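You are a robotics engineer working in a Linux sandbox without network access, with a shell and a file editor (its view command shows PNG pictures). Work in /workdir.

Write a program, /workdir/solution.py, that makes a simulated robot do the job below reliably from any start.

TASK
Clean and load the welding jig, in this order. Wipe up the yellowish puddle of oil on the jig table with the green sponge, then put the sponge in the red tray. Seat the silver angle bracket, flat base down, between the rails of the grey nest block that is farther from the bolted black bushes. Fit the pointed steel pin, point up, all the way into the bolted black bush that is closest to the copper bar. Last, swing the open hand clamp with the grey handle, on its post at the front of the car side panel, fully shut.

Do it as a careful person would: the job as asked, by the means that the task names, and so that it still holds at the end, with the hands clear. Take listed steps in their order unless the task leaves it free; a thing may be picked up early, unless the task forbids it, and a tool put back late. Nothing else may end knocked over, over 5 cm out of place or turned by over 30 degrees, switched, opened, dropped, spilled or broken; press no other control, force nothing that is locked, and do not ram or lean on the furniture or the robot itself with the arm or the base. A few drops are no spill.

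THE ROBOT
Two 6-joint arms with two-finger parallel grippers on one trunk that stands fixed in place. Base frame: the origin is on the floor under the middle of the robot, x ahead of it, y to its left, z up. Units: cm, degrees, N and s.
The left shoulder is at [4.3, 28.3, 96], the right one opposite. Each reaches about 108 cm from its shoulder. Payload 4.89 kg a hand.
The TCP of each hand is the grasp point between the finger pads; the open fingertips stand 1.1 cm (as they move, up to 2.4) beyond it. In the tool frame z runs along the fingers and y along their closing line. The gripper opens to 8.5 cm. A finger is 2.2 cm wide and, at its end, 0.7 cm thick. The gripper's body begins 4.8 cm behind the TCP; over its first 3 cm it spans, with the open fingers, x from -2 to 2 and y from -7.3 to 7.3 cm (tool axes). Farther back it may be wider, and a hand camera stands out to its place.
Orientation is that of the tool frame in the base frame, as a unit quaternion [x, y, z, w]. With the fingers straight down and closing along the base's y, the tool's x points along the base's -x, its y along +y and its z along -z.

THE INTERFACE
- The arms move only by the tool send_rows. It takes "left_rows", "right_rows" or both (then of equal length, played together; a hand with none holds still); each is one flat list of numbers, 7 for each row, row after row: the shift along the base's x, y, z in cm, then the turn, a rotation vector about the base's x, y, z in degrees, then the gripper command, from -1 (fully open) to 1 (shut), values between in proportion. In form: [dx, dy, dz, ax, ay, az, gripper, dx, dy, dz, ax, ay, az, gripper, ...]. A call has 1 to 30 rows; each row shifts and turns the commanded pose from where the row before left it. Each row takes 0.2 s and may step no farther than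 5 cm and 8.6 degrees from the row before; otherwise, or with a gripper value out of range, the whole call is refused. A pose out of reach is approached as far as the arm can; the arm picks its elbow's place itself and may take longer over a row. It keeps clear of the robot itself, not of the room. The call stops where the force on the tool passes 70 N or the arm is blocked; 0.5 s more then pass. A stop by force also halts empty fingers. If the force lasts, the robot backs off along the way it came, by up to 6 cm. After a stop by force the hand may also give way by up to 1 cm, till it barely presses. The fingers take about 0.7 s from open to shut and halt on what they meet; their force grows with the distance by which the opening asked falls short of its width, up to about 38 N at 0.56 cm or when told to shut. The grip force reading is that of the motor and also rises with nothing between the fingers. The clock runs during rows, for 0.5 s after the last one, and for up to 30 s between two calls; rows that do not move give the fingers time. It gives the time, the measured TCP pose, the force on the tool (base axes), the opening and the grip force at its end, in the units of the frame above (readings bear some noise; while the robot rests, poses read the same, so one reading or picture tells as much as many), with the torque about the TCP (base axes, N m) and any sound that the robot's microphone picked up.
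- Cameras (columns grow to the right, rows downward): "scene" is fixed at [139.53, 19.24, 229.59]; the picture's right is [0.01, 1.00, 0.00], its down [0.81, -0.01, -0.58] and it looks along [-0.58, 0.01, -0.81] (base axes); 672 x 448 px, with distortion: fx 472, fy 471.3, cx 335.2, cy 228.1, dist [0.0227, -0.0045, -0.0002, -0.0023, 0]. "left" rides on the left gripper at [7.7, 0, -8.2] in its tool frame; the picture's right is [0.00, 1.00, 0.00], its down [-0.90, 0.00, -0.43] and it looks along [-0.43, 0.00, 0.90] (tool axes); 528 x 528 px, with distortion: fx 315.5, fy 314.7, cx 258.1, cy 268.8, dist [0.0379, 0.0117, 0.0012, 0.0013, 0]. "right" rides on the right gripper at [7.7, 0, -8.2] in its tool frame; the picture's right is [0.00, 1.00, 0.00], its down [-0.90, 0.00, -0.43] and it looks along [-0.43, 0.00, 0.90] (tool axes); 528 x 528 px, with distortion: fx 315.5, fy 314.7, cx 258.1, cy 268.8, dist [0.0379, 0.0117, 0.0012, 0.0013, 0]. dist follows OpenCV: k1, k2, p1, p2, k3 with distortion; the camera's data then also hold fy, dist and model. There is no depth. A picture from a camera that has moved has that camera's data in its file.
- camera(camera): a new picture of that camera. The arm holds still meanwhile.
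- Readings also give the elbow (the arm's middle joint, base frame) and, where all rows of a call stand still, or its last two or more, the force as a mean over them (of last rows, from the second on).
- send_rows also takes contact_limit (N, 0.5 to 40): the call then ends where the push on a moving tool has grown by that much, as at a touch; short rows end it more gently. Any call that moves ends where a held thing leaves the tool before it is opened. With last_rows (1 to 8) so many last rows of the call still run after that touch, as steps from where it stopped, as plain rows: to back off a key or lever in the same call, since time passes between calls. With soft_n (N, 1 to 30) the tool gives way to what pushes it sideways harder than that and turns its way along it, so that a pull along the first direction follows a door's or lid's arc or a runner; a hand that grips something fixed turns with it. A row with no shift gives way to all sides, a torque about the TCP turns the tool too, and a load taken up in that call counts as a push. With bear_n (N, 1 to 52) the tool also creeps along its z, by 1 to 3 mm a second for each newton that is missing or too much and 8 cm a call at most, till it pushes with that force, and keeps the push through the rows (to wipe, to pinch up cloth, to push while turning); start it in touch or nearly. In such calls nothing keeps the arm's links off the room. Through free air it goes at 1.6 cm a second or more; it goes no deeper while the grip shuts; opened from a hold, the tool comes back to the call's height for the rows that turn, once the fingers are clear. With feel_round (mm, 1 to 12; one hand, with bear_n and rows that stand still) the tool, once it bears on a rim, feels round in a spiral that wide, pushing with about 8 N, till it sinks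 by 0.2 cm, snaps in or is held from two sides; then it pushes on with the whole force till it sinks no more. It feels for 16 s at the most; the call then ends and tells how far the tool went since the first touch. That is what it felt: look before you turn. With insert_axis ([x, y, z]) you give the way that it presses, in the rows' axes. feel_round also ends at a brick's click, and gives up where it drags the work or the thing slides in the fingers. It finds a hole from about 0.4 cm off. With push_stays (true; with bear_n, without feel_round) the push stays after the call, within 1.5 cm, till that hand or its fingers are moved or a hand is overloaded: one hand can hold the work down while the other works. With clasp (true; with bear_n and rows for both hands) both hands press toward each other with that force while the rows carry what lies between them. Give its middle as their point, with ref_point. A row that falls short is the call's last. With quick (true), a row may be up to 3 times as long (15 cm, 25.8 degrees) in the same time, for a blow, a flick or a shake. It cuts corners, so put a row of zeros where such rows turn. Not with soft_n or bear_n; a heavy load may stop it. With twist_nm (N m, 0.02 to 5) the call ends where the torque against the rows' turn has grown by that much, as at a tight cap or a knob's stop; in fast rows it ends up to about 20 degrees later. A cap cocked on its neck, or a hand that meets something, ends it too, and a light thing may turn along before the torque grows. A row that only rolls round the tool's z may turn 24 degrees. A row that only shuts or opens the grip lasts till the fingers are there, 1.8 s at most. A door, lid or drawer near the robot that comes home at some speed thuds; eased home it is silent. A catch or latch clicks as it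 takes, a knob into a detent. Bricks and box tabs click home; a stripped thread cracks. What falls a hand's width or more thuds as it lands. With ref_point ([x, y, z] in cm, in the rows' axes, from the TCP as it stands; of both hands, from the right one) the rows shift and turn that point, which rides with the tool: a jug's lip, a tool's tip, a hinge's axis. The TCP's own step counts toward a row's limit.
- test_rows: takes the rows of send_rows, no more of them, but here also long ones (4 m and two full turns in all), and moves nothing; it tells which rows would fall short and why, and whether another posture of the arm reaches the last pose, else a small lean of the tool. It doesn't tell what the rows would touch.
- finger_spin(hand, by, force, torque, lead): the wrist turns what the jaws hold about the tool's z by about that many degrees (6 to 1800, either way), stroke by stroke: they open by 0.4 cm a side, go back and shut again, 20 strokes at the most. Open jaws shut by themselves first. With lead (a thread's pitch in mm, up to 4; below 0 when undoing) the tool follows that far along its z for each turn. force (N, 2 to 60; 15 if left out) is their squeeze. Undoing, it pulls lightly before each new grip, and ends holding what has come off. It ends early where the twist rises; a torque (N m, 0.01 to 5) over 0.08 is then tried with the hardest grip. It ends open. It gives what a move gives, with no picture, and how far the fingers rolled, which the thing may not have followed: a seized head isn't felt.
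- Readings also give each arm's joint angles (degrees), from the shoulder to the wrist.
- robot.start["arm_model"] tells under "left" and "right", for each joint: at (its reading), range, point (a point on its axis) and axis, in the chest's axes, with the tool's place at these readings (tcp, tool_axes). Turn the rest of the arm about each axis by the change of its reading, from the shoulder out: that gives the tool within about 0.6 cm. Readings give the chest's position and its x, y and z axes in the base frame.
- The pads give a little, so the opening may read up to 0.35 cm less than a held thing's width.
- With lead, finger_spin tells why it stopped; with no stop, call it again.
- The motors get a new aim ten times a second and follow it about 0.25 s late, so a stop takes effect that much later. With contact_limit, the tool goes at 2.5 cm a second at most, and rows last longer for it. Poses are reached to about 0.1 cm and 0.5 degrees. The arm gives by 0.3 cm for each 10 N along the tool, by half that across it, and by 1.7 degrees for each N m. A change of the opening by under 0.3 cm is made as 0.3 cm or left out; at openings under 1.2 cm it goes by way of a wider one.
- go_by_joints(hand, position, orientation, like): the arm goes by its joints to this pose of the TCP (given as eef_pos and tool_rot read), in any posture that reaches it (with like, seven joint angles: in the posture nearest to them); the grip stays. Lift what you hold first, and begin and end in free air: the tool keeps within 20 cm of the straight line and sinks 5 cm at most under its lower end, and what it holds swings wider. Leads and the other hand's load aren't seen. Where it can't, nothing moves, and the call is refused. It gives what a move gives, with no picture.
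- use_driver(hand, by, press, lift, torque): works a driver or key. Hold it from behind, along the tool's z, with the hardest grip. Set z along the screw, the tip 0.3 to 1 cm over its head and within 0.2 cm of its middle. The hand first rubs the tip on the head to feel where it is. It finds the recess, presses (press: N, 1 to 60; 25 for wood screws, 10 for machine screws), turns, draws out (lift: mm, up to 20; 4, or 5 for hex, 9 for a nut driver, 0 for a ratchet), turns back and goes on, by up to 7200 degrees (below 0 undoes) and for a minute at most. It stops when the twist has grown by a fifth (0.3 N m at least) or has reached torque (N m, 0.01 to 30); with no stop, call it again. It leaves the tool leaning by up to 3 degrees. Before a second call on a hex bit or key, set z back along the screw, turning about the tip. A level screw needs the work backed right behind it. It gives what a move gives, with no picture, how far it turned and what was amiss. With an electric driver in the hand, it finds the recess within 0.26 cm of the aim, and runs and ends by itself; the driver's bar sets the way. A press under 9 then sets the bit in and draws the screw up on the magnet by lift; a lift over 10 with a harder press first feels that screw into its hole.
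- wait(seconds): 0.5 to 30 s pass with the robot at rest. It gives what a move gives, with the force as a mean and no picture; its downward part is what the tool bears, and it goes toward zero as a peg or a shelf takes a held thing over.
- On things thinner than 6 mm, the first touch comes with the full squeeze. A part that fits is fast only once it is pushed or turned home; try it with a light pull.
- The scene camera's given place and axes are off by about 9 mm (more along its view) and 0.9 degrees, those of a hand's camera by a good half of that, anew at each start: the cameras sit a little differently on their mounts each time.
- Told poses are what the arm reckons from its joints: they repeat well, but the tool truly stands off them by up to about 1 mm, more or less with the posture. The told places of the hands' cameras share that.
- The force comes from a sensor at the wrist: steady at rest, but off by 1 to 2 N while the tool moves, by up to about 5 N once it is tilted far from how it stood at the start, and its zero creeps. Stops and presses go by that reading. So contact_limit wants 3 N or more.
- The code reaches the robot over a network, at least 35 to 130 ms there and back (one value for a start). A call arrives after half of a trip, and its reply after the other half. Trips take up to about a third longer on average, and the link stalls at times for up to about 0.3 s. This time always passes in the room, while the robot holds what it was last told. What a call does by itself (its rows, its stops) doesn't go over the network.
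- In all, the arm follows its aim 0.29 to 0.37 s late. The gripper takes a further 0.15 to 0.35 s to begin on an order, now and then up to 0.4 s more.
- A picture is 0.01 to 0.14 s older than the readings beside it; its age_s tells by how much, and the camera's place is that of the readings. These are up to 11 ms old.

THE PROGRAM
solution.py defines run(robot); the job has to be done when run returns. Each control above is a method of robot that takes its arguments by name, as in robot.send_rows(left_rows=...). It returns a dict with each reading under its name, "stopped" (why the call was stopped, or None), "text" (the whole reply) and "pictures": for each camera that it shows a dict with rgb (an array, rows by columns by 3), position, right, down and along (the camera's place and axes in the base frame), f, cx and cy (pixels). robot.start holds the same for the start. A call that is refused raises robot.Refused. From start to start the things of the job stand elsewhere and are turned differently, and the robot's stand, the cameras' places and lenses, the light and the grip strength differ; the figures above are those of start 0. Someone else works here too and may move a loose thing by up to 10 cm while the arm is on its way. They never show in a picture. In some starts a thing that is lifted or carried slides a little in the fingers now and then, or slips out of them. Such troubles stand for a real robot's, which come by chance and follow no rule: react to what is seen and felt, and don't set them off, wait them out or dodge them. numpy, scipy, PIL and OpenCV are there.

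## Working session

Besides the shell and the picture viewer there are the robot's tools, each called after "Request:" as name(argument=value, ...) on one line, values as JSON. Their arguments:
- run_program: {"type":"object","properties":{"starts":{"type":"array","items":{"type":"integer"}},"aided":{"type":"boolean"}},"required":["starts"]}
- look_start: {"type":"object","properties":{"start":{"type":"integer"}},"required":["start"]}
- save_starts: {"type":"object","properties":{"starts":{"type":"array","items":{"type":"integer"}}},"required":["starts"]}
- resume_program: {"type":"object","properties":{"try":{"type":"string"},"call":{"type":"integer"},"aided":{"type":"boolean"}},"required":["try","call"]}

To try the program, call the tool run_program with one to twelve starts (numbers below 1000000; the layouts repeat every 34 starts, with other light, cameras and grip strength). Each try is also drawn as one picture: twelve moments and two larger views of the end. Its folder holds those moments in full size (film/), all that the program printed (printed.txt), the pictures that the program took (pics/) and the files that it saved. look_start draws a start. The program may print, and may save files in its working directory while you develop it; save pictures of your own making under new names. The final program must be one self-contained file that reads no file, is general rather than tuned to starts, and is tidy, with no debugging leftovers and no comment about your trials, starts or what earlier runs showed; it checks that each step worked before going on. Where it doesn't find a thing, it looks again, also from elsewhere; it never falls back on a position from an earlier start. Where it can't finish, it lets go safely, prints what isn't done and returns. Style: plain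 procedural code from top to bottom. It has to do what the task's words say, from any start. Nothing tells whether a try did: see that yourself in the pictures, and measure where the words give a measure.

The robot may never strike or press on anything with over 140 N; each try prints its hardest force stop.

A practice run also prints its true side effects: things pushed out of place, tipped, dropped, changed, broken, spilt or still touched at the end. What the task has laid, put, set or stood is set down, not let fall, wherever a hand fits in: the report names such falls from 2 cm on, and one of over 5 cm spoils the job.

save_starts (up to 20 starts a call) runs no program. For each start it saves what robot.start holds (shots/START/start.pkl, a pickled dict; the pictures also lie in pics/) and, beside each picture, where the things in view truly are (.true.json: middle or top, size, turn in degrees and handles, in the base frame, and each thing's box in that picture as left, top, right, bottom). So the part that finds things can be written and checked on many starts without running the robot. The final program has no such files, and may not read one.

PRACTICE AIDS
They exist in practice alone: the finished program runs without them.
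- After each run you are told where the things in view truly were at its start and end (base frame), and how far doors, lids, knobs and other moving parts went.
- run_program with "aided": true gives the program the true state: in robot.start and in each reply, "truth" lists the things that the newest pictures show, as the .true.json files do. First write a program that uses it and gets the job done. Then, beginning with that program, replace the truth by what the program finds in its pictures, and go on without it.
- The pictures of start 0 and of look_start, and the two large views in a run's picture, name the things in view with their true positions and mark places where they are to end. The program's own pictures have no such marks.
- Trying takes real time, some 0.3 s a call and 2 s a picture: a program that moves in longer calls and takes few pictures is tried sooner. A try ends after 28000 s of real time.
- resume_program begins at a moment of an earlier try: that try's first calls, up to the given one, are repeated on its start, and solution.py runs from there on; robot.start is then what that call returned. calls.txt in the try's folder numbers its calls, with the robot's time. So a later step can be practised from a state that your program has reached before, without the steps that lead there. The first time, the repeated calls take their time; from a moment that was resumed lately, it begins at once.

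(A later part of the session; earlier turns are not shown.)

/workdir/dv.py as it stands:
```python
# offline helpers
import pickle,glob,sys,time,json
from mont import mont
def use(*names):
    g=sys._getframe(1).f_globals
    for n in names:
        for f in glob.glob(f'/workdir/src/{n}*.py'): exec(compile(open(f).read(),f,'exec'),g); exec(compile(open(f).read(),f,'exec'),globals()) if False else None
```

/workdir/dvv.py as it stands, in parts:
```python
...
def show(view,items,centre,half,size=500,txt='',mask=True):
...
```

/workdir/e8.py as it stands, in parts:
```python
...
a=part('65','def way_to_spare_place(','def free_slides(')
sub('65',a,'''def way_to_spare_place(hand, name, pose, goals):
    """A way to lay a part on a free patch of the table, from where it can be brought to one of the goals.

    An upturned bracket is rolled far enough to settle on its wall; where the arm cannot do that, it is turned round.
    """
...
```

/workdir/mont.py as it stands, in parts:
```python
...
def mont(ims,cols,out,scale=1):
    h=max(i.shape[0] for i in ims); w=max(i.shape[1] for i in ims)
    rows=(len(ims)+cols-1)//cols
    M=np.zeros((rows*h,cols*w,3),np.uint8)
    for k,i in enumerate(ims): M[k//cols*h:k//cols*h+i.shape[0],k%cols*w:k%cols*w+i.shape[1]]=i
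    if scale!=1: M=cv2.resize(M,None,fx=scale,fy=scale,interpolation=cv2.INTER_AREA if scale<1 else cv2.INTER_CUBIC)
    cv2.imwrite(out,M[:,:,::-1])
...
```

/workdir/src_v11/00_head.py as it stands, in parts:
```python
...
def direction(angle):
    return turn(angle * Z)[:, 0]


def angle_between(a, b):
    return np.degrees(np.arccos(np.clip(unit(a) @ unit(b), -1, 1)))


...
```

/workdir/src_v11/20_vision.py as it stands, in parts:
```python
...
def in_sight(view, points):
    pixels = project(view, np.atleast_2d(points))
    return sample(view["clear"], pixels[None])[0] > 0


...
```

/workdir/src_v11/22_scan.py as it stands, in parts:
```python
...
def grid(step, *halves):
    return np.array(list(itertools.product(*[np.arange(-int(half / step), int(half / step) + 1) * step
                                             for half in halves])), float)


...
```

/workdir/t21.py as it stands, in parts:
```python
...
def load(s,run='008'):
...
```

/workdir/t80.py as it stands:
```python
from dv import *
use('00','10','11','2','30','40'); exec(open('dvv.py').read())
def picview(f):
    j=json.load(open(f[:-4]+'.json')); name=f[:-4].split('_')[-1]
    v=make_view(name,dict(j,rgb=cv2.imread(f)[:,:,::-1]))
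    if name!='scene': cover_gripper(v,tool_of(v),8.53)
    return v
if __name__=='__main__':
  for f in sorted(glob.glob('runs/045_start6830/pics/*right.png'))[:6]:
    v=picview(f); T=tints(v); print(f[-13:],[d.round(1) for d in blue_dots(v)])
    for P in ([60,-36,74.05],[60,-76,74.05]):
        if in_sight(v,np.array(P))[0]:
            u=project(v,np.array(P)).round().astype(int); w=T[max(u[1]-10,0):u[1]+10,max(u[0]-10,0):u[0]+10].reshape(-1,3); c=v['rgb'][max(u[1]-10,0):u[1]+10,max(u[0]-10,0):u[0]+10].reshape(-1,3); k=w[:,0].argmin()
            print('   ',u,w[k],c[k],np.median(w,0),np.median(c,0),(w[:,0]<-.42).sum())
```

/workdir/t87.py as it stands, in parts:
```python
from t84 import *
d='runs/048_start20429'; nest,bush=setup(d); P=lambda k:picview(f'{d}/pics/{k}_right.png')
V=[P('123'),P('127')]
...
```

View /workdir/runs/052_start168/film.png

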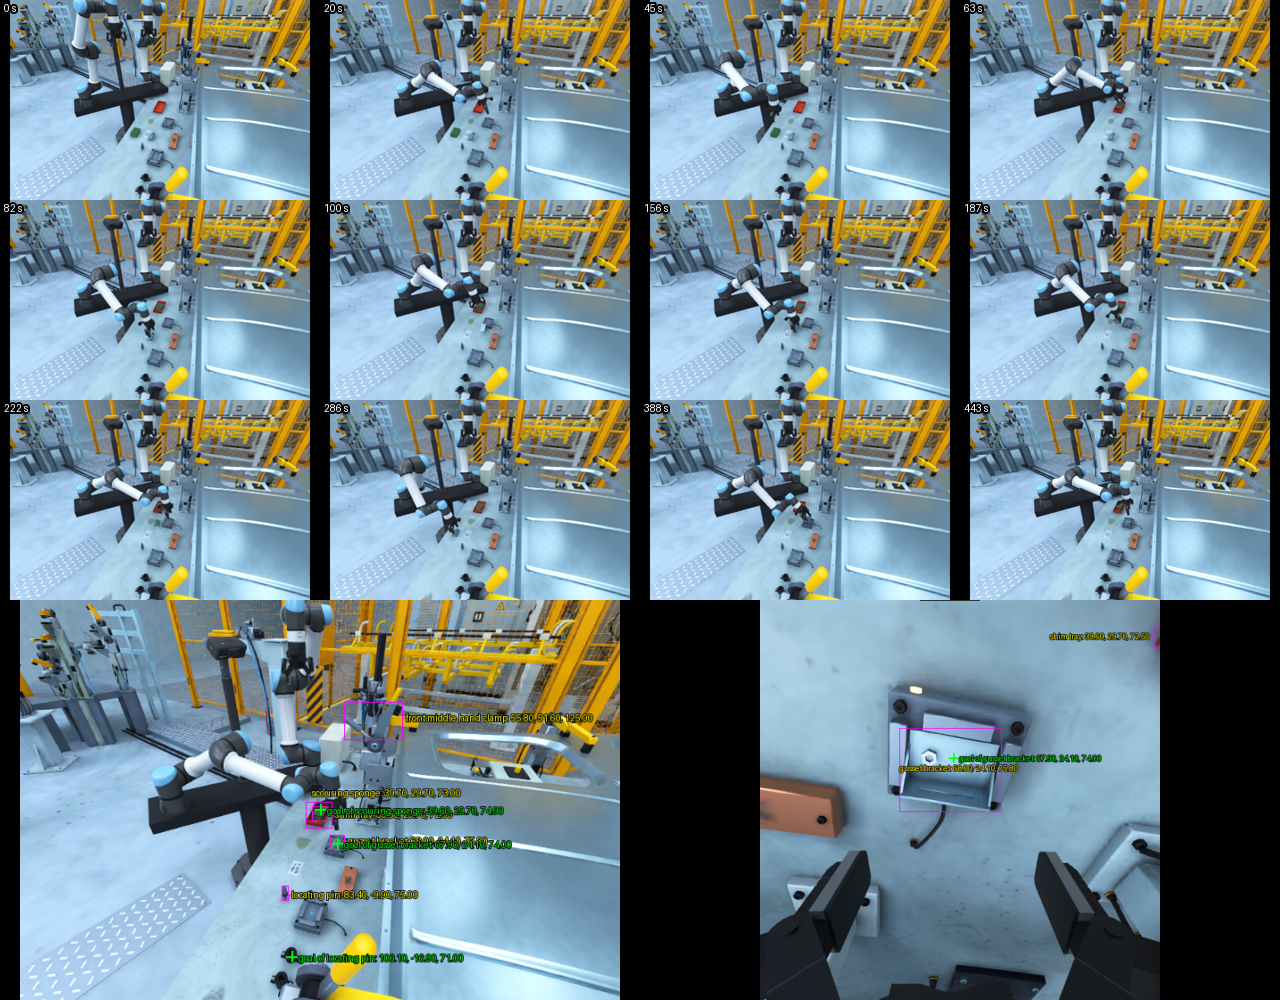

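```bash
cd /workdir && python3 final.py && cp solution.py final_v11.py && rm -rf src_v11 && cp -r src src_v11 && diff final_v10.py solution.py; rm -f askew.pkl
```

```text
lines 2001 long []
672c672
< def easiest(hand, options, enough=15):
---
> def easiest(hand, options, enough=15, least=0):
679c679
<         if 0 < ease < enough:
---
>         if least < ease < enough:
959c959
< SURE_FIT = {"sponge": 0.3, "tray": 0.2, "bracket": 0.45, "pin": 0.38}
---
> SURE_FIT = {"sponge": 0.3, "tray": 0.2, "bracket": 0.5, "pin": 0.38}
1047a1048,1068
> def rock_into_place(model, pose, views, allowed):
>     """Refit a pose from tilts about its middle, for as long as that makes it fit better."""
>     best = fit(model, pose, views, ANY_WAY, others=state["fixed"])
>     for _ in range(3):
>         middle = middle_of(model, best[0])
>         starts = [compose((middle, turn(12 * axis)), shifted(best[0], -middle)) for axis in (X, Y, Z, -X, -Y, -Z)]
>         results = [fit(model, start, views, ANY_WAY, (8, 6, 4, 3, 2, 2), state["fixed"]) for start in starts]
>         best, before = best_of([best] + [result for result in results if allowed(result[0])]), best[1]
>         if best[1] < before + 0.02:
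>             break
>     return best[0]
> 
> 
> def leaning_turns(name):
>     """Evenly spread turns that lean a thing to any side, as far as a fall may leave it."""
>     spacing, most = {"sponge": (16, 40), "bracket": (16, 180), "pin": (10, 115)}[name]
>     leans = [turn(angle * direction(toward)) for angle in range(0, most, spacing)
>              for toward in np.arange(0, 360, spacing / max(np.sin(np.radians(angle)), 0.01))]
>     return [lean @ turn(yaw * Z) for lean in leans for yaw in range(0, 360, 360 if name == "pin" else 20)]
> 
> 
1051,1054c1072,1073
<     tilts = [np.eye(3)] + [turn(angle * direction(toward)) for angle in (14, 30) for toward in range(0, 360, 45)]
<     tiles = box((-5, 5), (-5, 5), (0,)) + around
<     guesses = [resting(model, tilt @ axes, tile, state["table"] + 2) for fallen in (False, True)
<                for axes in ways_to_lie(name, fallen)[::2] for tilt in tilts for tile in tiles]
---
>     guesses = [resting(model, axes, tile, state["table"] + 2) for axes in leaning_turns(name)
>                for tile in box((-5, 5), (-5, 5), (0,)) + around]
1059,1060c1078,1084
<     found = search(model, guesses, views, grid(0.5, 5, 5, 2), 0.5, ANY_WAY, 30, allowed)
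<     return [fit(model, pose, views, ANY_WAY, others=state["fixed"])[0] for pose, _ in found[:6]]
---
>     def supported(pose):
>         points = placed(model["points"], pose)
>         return min(points[:, 2].min() - state["table"], gap_to(neighbours(name), points).min()) < 0.6
> 
>     found = search(model, guesses, views, grid(0.5, 5, 5, 1) * (1, 1, 2), 0.5, ANY_WAY, 60, allowed)
>     found.sort(key=lambda result: -judge(name, result[0], views)[1])
>     return list(filter(supported, [rock_into_place(model, pose, views, allowed) for pose, _ in found[:8]]))
1106c1130,1131
<     if guess[1][2, 2] > 0.999 and judge(name, pose, views)[0] > PLAIN_FIT[name]:
---
>     standing = guess[1][2, 2] > 0.999 and (name == "pin" or free_standing(model, pose))
>     if standing and judge(name, pose, views)[0] > PLAIN_FIT[name]:
1401c1426,1427
<     """Grips across the bracket's gusseted ends, best with its base in view, then pinches of its upright wall."""
---
>     """Grips across the bracket's ends, best with its base in view, and pinches of its wall; then, for a bracket
>     that has fallen over, grips across its ends from beneath and pinches of its base."""
1404c1430,1431
<                         ((0, -15, 15, -28, 28), (0, 180)), ((45, -45, 60, -60, 85, -85), (90, -90))):
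---
>                         ((0, -15, 15, -28, 28), (0, 180)), ((45, -45, 60, -60, 85, -85), (90, -90)),
>                         ((45, -45, 58, -58), (0, 180))):
1412a1440,1446
>     for roll, yaw in itertools.product((165, 180, 150, 215, 195, 240), (90, -90)):
>         axes = turn(roll * X) @ tool_turn(yaw)
>         grips.append((np.array([0, 1.3, 1.3]) - axes[:, 2] * fingertip_reach(8.0), axes))
>     for lean, yaw in itertools.product((0, -20, 20, -40, 40, -58, 58), (0, 180)):
>         axes = turn(90 * X) @ tool_turn(yaw, lean)
>         tip = np.array([0, -1.05 - 1.1 * abs(axes[1, 0]), 0.15])
>         grips.append((tip - axes[:, 2] * fingertip_reach(0.25), axes))
1437c1471
< def choose_way(hand, name, pose, goals):
---
> def choose_way(hand, name, pose, goals, least=3):
1439c1473
<     return easiest(hand, ways_to_bring(hand, name, pose, grips, goals))
---
>     return easiest(hand, ways_to_bring(hand, name, pose, grips, goals), least=least)
1443c1477,1481
<     """A way to lay a part on a free patch of the table, from where it can be brought to one of the goals."""
---
>     """A way to lay a part on a free patch of the table, from where it can be brought to one of the goals.
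> 
>     An upturned bracket is rolled far enough to settle on its wall; where the arm cannot do that, it is turned round.
>     """
>     model, upturned = MODELS[name], name == "bracket" and pose[1][2, 2] < -0.6
1445,1448c1483,1490
<     spares = [resting(MODELS[name], turn(yaw * Z) @ lying, place, state["table"])
<               for yaw in range(0, 360, 45) for place in state["free places"]]
<     spares = (spare for spare in spares if choose_way(hand, name, spare, goals))
<     return choose_way(hand, name, pose, list(itertools.islice(spares, 6)))
---
>     spares = [(turn(yaw * Z) @ lying, place) for yaw in range(0, 360, 45) for place in state["free places"]]
>     spares = (resting(model, axes @ turn(-35 * upturned * X), place, state["table"]) for axes, place in spares
>               if choose_way(hand, name, resting(model, axes, place, state["table"]), goals))
>     stops = choose_way(hand, name, pose, list(itertools.islice(spares, 6)), 0)
>     if stops is None and upturned:
>         spares = [resting(model, turn(180 * Z) @ pose[1], place, state["table"]) for place in state["free places"]]
>         stops = choose_way(hand, name, pose, spares, 0)
>     return stops
```

Request:
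run_program(starts=[27200,27201,27215,27224,27229,27232,27228,27216,27221,27233,27230,27207])

```text
start 27200: the program ran to its end; ended at 237 s after 167 calls; force stops 0; side effects: none; picture: runs/053_start27200/film.png
truly, at the start (base frame, cm): scouring sponge middle [53.7, -5.7, 72.6]; shim tray middle [29.0, 33.2, 72.5], turned -45.0 degrees; gusset bracket middle [64.3, 4.9, 72.8], turned -45.0 degrees; left bracket nest top [57.3, 27.6, 74.0], turned -45.0 degrees; locating pin middle [72.8, -6.4, 75.0], turned -45.0 degrees; left pin bush top [95.5, -13.4, 71.0], turned -45.0 degrees; front middle hand clamp middle [45.2, 55.1, 125.0], turned to 75.0 degrees (shut 0.0, open 75.0)
truly, at the end (base frame, cm): scouring sponge middle [29.1, 33.1, 73.0]; shim tray middle [29.0, 33.2, 72.5], turned -45.0 degrees; gusset bracket middle [57.3, 27.6, 75.8], turned -45.0 degrees; left bracket nest top [57.3, 27.6, 74.0], turned -45.0 degrees; locating pin middle [95.5, -13.4, 75.0], turned -44.0 degrees; left pin bush top [95.5, -13.4, 71.0], turned -45.0 degrees; front middle hand clamp middle [50.4, 60.3, 119.5], turned to -0.0 degrees (shut 0.0, open 75.0)
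truly, parts that move: front middle hand clamp turns from 0 (shut) to 75 (open) degrees: 75 at the start, -0 to 75 on the way, -0 at the end; front left hand clamp turns from 0 (shut) to 75 (open) degrees: -0 at the start, -0 to -0 on the way, -0 at the end
The job is done.

start 27201: the program ran to its end; ended at 234 s after 166 calls; force stops 0; side effects: none; picture: runs/053_start27201/film.png
truly, at the start (base frame, cm): scouring sponge middle [53.7, -12.7, 72.6]; shim tray middle [29.0, 26.2, 72.5], turned -45.0 degrees; gusset bracket middle [64.3, -2.1, 72.8], turned -45.0 degrees; left bracket nest top [57.3, 20.5, 74.0], turned -45.0 degrees; locating pin middle [72.8, -13.4, 75.0], turned -45.0 degrees; left pin bush top [95.5, -20.5, 71.0], turned -45.0 degrees; front middle hand clamp middle [45.2, 48.1, 125.0], turned to 75.0 degrees (shut 0.0, open 75.0)
truly, at the end (base frame, cm): scouring sponge middle [29.2, 26.3, 73.0]; shim tray middle [29.0, 26.2, 72.5], turned -45.0 degrees; gusset bracket middle [57.3, 20.5, 75.8], turned -45.0 degrees; left bracket nest top [57.3, 20.5, 74.0], turned -45.0 degrees; locating pin middle [95.5, -20.4, 75.0], turned -45.0 degrees; left pin bush top [95.5, -20.5, 71.0], turned -45.0 degrees; front middle hand clamp middle [50.4, 53.2, 119.5], turned to -0.0 degrees (shut 0.0, open 75.0)
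truly, parts that move: front middle hand clamp turns from 0 (shut) to 75 (open) degrees: 75 at the start, -0 to 75 on the way, -0 at the end; front left hand clamp turns from 0 (shut) to 75 (open) degrees: -0 at the start, -0 to -0 on the way, -0 at the end
The job is done.

start 27215: the program ran to its end; ended at 232 s after 176 calls; force stops 0; side effects: none; picture: runs/053_start27215/film.png
truly, at the start (base frame, cm): scouring sponge middle [57.3, -9.2, 72.6]; shim tray middle [32.5, 29.7, 72.5], turned -45.0 degrees; gusset bracket middle [67.9, 1.4, 72.8], turned -45.0 degrees; left bracket nest top [60.8, 24.0, 74.0], turned -45.0 degrees; locating pin middle [76.4, -9.9, 75.0], turned -45.0 degrees; left pin bush top [99.0, -17.0, 71.0], turned -45.0 degrees; front middle hand clamp middle [48.8, 51.6, 125.0], turned to 75.0 degrees (shut 0.0, open 75.0)
truly, at the end (base frame, cm): scouring sponge middle [32.7, 29.7, 73.0]; shim tray middle [32.5, 29.7, 72.5], turned -45.0 degrees; gusset bracket middle [60.9, 24.1, 75.8], turned -45.0 degrees; left bracket nest top [60.8, 24.0, 74.0], turned -45.0 degrees; locating pin middle [99.1, -17.0, 75.0], turned -45.0 degrees; left pin bush top [99.0, -17.0, 71.0], turned -45.0 degrees; front middle hand clamp middle [53.9, 56.7, 119.5], turned to -0.0 degrees (shut 0.0, open 75.0)
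truly, parts that move: front middle hand clamp turns from 0 (shut) to 75 (open) degrees: 75 at the start, -0 to 75 on the way, -0 at the end; front left hand clamp turns from 0 (shut) to 75 (open) degrees: -0 at the start, -0 to -0 on the way, -0 at the end
Beginning anew: the fingers met something on their way to the bracket.
The job is done.

start 27224: the program ran to its end; ended at 222 s after 162 calls; force stops 0; side effects: none; picture: runs/053_start27224/film.png
truly, at the start (base frame, cm): scouring sponge middle [57.3, -2.1, 72.6]; shim tray middle [32.5, 36.8, 72.5], turned -45.0 degrees; gusset bracket middle [67.9, 8.5, 72.8], turned -45.0 degrees; left bracket nest top [60.8, 31.1, 74.0], turned -45.0 degrees; locating pin middle [76.4, -2.8, 75.0], turned -45.0 degrees; left pin bush top [99.0, -9.9, 71.0], turned -45.0 degrees; front middle hand clamp middle [48.8, 58.7, 125.0], turned to 75.0 degrees (shut 0.0, open 75.0)
truly, at the end (base frame, cm): scouring sponge middle [32.6, 36.7, 73.0]; shim tray middle [32.5, 36.8, 72.5], turned -45.0 degrees; gusset bracket middle [60.9, 31.1, 75.8], turned -45.0 degrees; left bracket nest top [60.8, 31.1, 74.0], turned -45.0 degrees; locating pin middle [99.0, -9.9, 75.0], turned -45.0 degrees; left pin bush top [99.0, -9.9, 71.0], turned -45.0 degrees; front middle hand clamp middle [53.9, 63.8, 119.5], turned to -0.0 degrees (shut 0.0, open 75.0)
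truly, parts that move: front middle hand clamp turns from 0 (shut) to 75 (open) degrees: 75 at the start, -0 to 75 on the way, -0 at the end; front left hand clamp turns from 0 (shut) to 75 (open) degrees: -0 at the start, -0 to -0 on the way, -0 at the end
The job is done.

start 27229: the program ran to its end; ended at 238 s after 175 calls; force stops 0; side effects: none; picture: runs/053_start27229/film.png
truly, at the start (base frame, cm): scouring sponge middle [60.8, -5.6, 72.6]; shim tray middle [36.0, 33.2, 72.5], turned -45.0 degrees; gusset bracket middle [71.4, 5.0, 72.8], turned -45.0 degrees; left bracket nest top [64.3, 27.6, 74.0], turned -45.0 degrees; locating pin middle [79.9, -6.3, 75.0], turned -45.0 degrees; left pin bush top [102.5, -13.4, 71.0], turned -45.0 degrees; front middle hand clamp middle [52.3, 55.2, 125.0], turned to 75.0 degrees (shut 0.0, open 75.0)
truly, at the end (base frame, cm): scouring sponge middle [35.9, 33.3, 73.0]; shim tray middle [36.0, 33.2, 72.5], turned -45.0 degrees; gusset bracket middle [64.4, 27.6, 75.8], turned -45.0 degrees; left bracket nest top [64.3, 27.6, 74.0], turned -45.0 degrees; locating pin middle [102.5, -13.3, 75.0], turned -75.0 degrees; left pin bush top [102.5, -13.4, 71.0], turned -45.0 degrees; front middle hand clamp middle [57.4, 60.3, 119.5], turned to -0.0 degrees (shut 0.0, open 75.0)
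truly, parts that move: front middle hand clamp turns from 0 (shut) to 75 (open) degrees: 75 at the start, -0 to 75 on the way, -0 at the end; front left hand clamp turns from 0 (shut) to 75 (open) degrees: -0 at the start, -0 to -0 on the way, -0 at the end
Beginning anew: the bracket has been moved.
The job is done.

start 27232: the program ran to its end; ended at 246 s after 165 calls; force stops 0; side effects: none; picture: runs/053_start27232/film.png
truly, at the start (base frame, cm): scouring sponge middle [64.3, -9.2, 72.6]; shim tray middle [39.6, 29.7, 72.5], turned -45.0 degrees; gusset bracket middle [75.0, 1.4, 72.8], turned -45.0 degrees; left bracket nest top [67.9, 24.0, 74.0], turned -45.0 degrees; locating pin middle [83.4, -9.9, 75.0], turned -45.0 degrees; left pin bush top [106.1, -17.0, 71.0], turned -45.0 degrees; front middle hand clamp middle [55.8, 51.6, 125.0], turned to 75.0 degrees (shut 0.0, open 75.0)
truly, at the end (base frame, cm): scouring sponge middle [39.6, 29.7, 73.0]; shim tray middle [39.6, 29.7, 72.5], turned -45.0 degrees; gusset bracket middle [67.9, 24.1, 75.8], turned -45.0 degrees; left bracket nest top [67.9, 24.0, 74.0], turned -45.0 degrees; locating pin middle [106.1, -16.9, 75.0], turned 14.0 degrees; left pin bush top [106.1, -17.0, 71.0], turned -45.0 degrees; front middle hand clamp middle [61.0, 56.7, 119.5], turned to -0.0 degrees (shut 0.0, open 75.0)
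truly, parts that move: front middle hand clamp turns from 0 (shut) to 75 (open) degrees: 75 at the start, -0 to 75 on the way, -0 at the end; front left hand clamp turns from 0 (shut) to 75 (open) degrees: -0 at the start, -0 to -0 on the way, -0 at the end
The job is done.

start 27228: the program ran to its end; ended at 226 s after 158 calls; force stops 0; side effects: none; picture: runs/053_start27228/film.png
truly, at the start (base frame, cm): scouring sponge middle [34.0, -57.0, 72.6]; shim tray middle [44.0, -12.0, 72.5], turned -90.0 degrees; gusset bracket middle [49.0, -57.0, 72.8], turned -90.0 degrees; left bracket nest top [60.0, -36.0, 74.0], turned -90.0 degrees; locating pin middle [47.0, -71.0, 75.0], turned -90.0 degrees; left pin bush top [58.0, -92.0, 71.0], turned -90.0 degrees; front middle hand clamp middle [71.0, -8.0, 125.0], turned to 75.0 degrees (shut 0.0, open 75.0); front left hand clamp middle [78.4, 29.7, 119.4], turned to -0.0 degrees (shut 0.0, open 75.0)
truly, at the end (base frame, cm): scouring sponge middle [44.2, -11.9, 73.0]; shim tray middle [44.0, -12.0, 72.5], turned -90.0 degrees; gusset bracket middle [60.0, -36.0, 75.8], turned -90.0 degrees; left bracket nest top [60.0, -36.0, 74.0], turned -90.0 degrees; locating pin middle [58.0, -92.0, 75.0], turned -90.0 degrees; left pin bush top [58.0, -92.0, 71.0], turned -90.0 degrees; front middle hand clamp middle [78.3, -8.0, 119.5], turned to -0.0 degrees (shut 0.0, open 75.0); front left hand clamp middle [78.4, 29.7, 119.4], turned to -0.0 degrees (shut 0.0, open 75.0)
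truly, parts that move: front middle hand clamp turns from 0 (shut) to 75 (open) degrees: 75 at the start, -0 to 75 on the way, -0 at the end; front left hand clamp turns from 0 (shut) to 75 (open) degrees: -0 at the start, -0 to -0 on the way, -0 at the end
The job is done.

start 27216: the program ran to its end; ended at 224 s after 163 calls; force stops 0; side effects: none; picture: runs/053_start27216/film.png
truly, at the start (base frame, cm): scouring sponge middle [53.7, -5.7, 72.6]; shim tray middle [29.0, 33.2, 72.5], turned -45.0 degrees; gusset bracket middle [64.3, 4.9, 72.8], turned -45.0 degrees; left bracket nest top [57.3, 27.6, 74.0], turned -45.0 degrees; locating pin middle [72.8, -6.4, 75.0], turned -45.0 degrees; left pin bush top [95.5, -13.4, 71.0], turned -45.0 degrees; front middle hand clamp middle [45.2, 55.1, 125.0], turned to 75.0 degrees (shut 0.0, open 75.0)
truly, at the end (base frame, cm): scouring sponge middle [29.1, 33.3, 73.0]; shim tray middle [29.0, 33.2, 72.5], turned -45.0 degrees; gusset bracket middle [57.3, 27.6, 75.8], turned -45.0 degrees; left bracket nest top [57.3, 27.6, 74.0], turned -45.0 degrees; locating pin middle [95.5, -13.4, 75.0], turned -45.0 degrees; left pin bush top [95.5, -13.4, 71.0], turned -45.0 degrees; front middle hand clamp middle [50.4, 60.3, 119.5], turned to -0.0 degrees (shut 0.0, open 75.0)
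truly, parts that move: front middle hand clamp turns from 0 (shut) to 75 (open) degrees: 75 at the start, -0 to 75 on the way, -0 at the end; front left hand clamp turns from 0 (shut) to 75 (open) degrees: -0 at the start, -0 to -0 on the way, -0 at the end
The job is done.

start 27221: the program ran to its end; ended at 220 s after 161 calls; force stops 0; side effects: none; picture: runs/053_start27221/film.png
truly, at the start (base frame, cm): scouring sponge middle [57.3, -9.2, 72.6]; shim tray middle [32.5, 29.7, 72.5], turned -45.0 degrees; gusset bracket middle [67.9, 1.4, 72.8], turned -45.0 degrees; left bracket nest top [60.8, 24.1, 74.0], turned -45.0 degrees; locating pin middle [76.4, -9.9, 75.0], turned -45.0 degrees; left pin bush top [99.0, -16.9, 71.0], turned -45.0 degrees; front middle hand clamp middle [48.8, 51.6, 125.0], turned to 75.0 degrees (shut 0.0, open 75.0)
truly, at the end (base frame, cm): scouring sponge middle [32.5, 29.6, 73.0]; shim tray middle [32.5, 29.7, 72.5], turned -45.0 degrees; gusset bracket middle [60.8, 24.1, 75.8], turned -44.0 degrees; left bracket nest top [60.8, 24.1, 74.0], turned -45.0 degrees; locating pin middle [99.0, -16.9, 75.0], turned -45.0 degrees; left pin bush top [99.0, -16.9, 71.0], turned -45.0 degrees; front middle hand clamp middle [53.9, 56.8, 119.5], turned to -0.0 degrees (shut 0.0, open 75.0)
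truly, parts that move: front middle hand clamp turns from 0 (shut) to 75 (open) degrees: 75 at the start, -0 to 75 on the way, -0 at the end; front left hand clamp turns from 0 (shut) to 75 (open) degrees: -0 at the start, -0 to -0 on the way, -0 at the end
The job is done.

start 27233: the program ran to its end; ended at 243 s after 162 calls; force stops 0; side effects: none; picture: runs/053_start27233/film.png
truly, at the start (base frame, cm): scouring sponge middle [64.4, -9.2, 72.6]; shim tray middle [39.6, 29.7, 72.5], turned -45.0 degrees; gusset bracket middle [75.0, 1.4, 72.8], turned -45.0 degrees; left bracket nest top [67.9, 24.1, 74.0], turned -45.0 degrees; locating pin middle [83.4, -9.9, 75.0], turned -45.0 degrees; left pin bush top [106.1, -16.9, 71.0], turned -45.0 degrees; front middle hand clamp middle [55.8, 51.6, 125.0], turned to 75.0 degrees (shut 0.0, open 75.0)
truly, at the end (base frame, cm): scouring sponge middle [39.9, 29.7, 73.0]; shim tray middle [39.6, 29.7, 72.5], turned -45.0 degrees; gusset bracket middle [68.0, 24.1, 75.8], turned -45.0 degrees; left bracket nest top [67.9, 24.1, 74.0], turned -45.0 degrees; locating pin middle [106.1, -16.9, 75.0], turned 15.0 degrees; left pin bush top [106.1, -16.9, 71.0], turned -45.0 degrees; front middle hand clamp middle [61.0, 56.8, 119.5], turned to -0.0 degrees (shut 0.0, open 75.0)
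truly, parts that move: front middle hand clamp turns from 0 (shut) to 75 (open) degrees: 75 at the start, -0 to 75 on the way, -0 at the end; front left hand clamp turns from 0 (shut) to 75 (open) degrees: -0 at the start, -0 to -0 on the way, -0 at the end
The job is done.

start 27230: the program ran to its end; ended at 222 s after 164 calls; force stops 0; side effects: none; picture: runs/053_start27230/film.png
truly, at the start (base frame, cm): scouring sponge middle [34.0, -57.0, 72.6]; shim tray middle [44.0, -12.0, 72.5], turned -90.0 degrees; gusset bracket middle [49.0, -57.0, 72.8], turned -90.0 degrees; left bracket nest top [60.0, -36.0, 74.0], turned -90.0 degrees; locating pin middle [47.0, -71.0, 75.0], turned -90.0 degrees; left pin bush top [58.0, -92.0, 71.0], turned -90.0 degrees; front middle hand clamp middle [71.0, -8.0, 125.0], turned to 75.0 degrees (shut 0.0, open 75.0); front left hand clamp middle [78.4, 29.7, 119.4], turned to -0.0 degrees (shut 0.0, open 75.0)
truly, at the end (base frame, cm): scouring sponge middle [44.1, -11.8, 73.0]; shim tray middle [44.0, -12.0, 72.5], turned -90.0 degrees; gusset bracket middle [60.0, -36.0, 75.8], turned -90.0 degrees; left bracket nest top [60.0, -36.0, 74.0], turned -90.0 degrees; locating pin middle [57.9, -91.9, 75.0], turned -86.0 degrees; left pin bush top [58.0, -92.0, 71.0], turned -90.0 degrees; front middle hand clamp middle [78.3, -8.0, 119.5], turned to -0.0 degrees (shut 0.0, open 75.0); front left hand clamp middle [78.4, 29.7, 119.4], turned to -0.0 degrees (shut 0.0, open 75.0)
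truly, parts that move: front middle hand clamp turns from 0 (shut) to 75 (open) degrees: 75 at the start, -0 to 75 on the way, -0 at the end; front left hand clamp turns from 0 (shut) to 75 (open) degrees: -0 at the start, -0 to -0 on the way, -0 at the end
The job is done.

start 27207: the program ran to its end; ended at 242 s after 162 calls; force stops 0; side effects: none; picture: runs/053_start27207/film.png
truly, at the start (base frame, cm): scouring sponge middle [53.7, -12.7, 72.6]; shim tray middle [29.0, 26.2, 72.5], turned -45.0 degrees; gusset bracket middle [64.3, -2.1, 72.8], turned -45.0 degrees; left bracket nest top [57.3, 20.5, 74.0], turned -45.0 degrees; locating pin middle [72.8, -13.4, 75.0], turned -45.0 degrees; left pin bush top [95.5, -20.5, 71.0], turned -45.0 degrees; front middle hand clamp middle [45.2, 48.1, 125.0], turned to 75.0 degrees (shut 0.0, open 75.0)
truly, at the end (base frame, cm): scouring sponge middle [29.2, 26.2, 73.0]; shim tray middle [29.0, 26.2, 72.5], turned -45.0 degrees; gusset bracket middle [57.3, 20.4, 75.8], turned -45.0 degrees; left bracket nest top [57.3, 20.5, 74.0], turned -45.0 degrees; locating pin middle [95.5, -20.5, 75.0], turned -45.0 degrees; front middle hand clamp middle [50.4, 53.2, 119.5], turned to -0.0 degrees (shut 0.0, open 75.0)
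truly, parts that move: front middle hand clamp turns from 0 (shut) to 75 (open) degrees: 75 at the start, -0 to 75 on the way, -0 at the end; front left hand clamp turns from 0 (shut) to 75 (open) degrees: -0 at the start, -0 to -0 on the way, -0 at the end
The job is done.
```

```bash
cd /workdir && cat > oilm.py <<'EOF'
from t80 import *
import re
run=sys.argv[1]; N={0:(57.3,27.6),1:(57.3,20.5),15:(60.8,24),24:(60.8,31.1),29:(64.3,27.6),32:(67.9,24.1),28:(60,-36)}
S={16:0,17:0,26:0,21:15,33:32,30:28}
A=[];B=[]
for d in sorted(glob.glob(f'runs/{run}_start*')):
    s=int(d.split('start')[1]); l=s%34; l=S.get(l,l); l=l if l in N else 1
    V=direction(0 if l==28 else 45); U=np.cross(V,Z); P=np.r_[N[l],71]+U-18*V
    seen=[]
    for f in sorted(glob.glob(d+'/pics/*right.png')):
        j=json.load(open(f[:-4]+'.json')); e=np.array(j['position']); a=np.array(j['along']); r=P-e
        if np.linalg.norm(r)<60 and angle_between(r,a)<36: seen.append(f)
    def crop(fs):
        for f in fs:
            v=picview(f)
            if in_sight(v,grid(4,4,4,0)+P).all():
                return show(v,[],P,11*315/np.linalg.norm(P-v['told'][0]),150,f'{s%100}:'+f.split('/')[-1][:3],False)
        return np.zeros((150,150,3),np.uint8)
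    A.append(crop(seen[1:])); B.append(crop(seen[::-1]))
mont(A+B,len(A),'v/a.png')
EOF
python3 oilm.py 053; ls runs/053_start27215/pics/*.png | sed 's/.*\///; s/_right.png//' | tr '\n' ' '
```

```text
000_left.png 000 000_scene.png 003 007 010 014 017 021 024 028 032 037 040 059 062 065 070 075 081 089 093 097 106 110 115 120 123 127 142 145 149 154 158 160 165 169 179 183 187 190 204 
```

View /workdir/v/a.png

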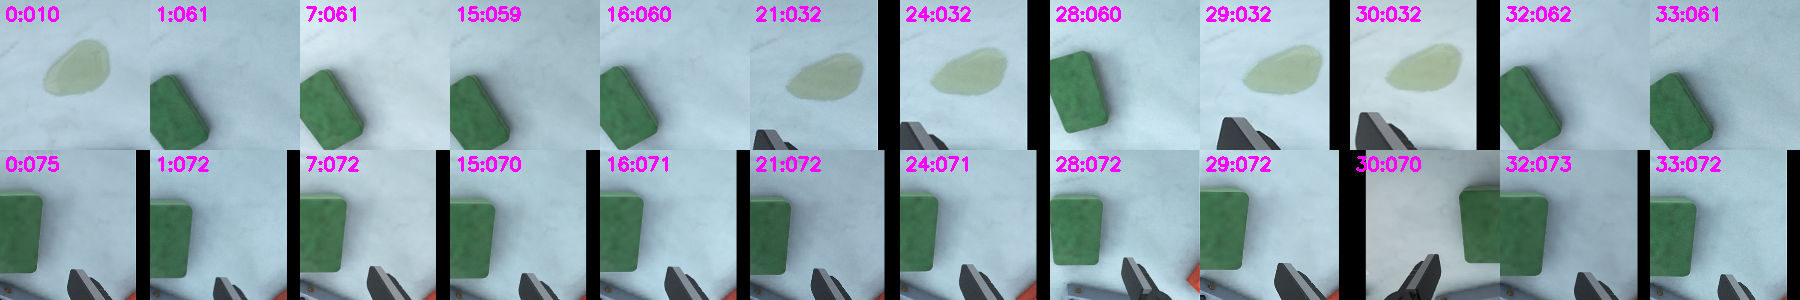

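```bash
cd /workdir && sed -i 's/angle_between(r,a)<36/angle_between(r,a)<47/; s/grid(4,4,4,0)+P/grid(2,2,2,0)+P/; s/crop(seen\[1:\])/crop(seen)/' oilm.py && python3 oilm.py 053 && python3 - <<'EOF'
import cv2,numpy as np
d='/workdir/runs/053_start27215/pics/'
I=np.hstack([cv2.resize(cv2.imread(d+k+'_right.png'),(300,300)) for k in ('093','097','106','110','115','120')])
cv2.imwrite('/workdir/v/a.png',np.vstack([cv2.imread('/workdir/v/a.png'),I]))
EOF
```

```text
(no output)
```

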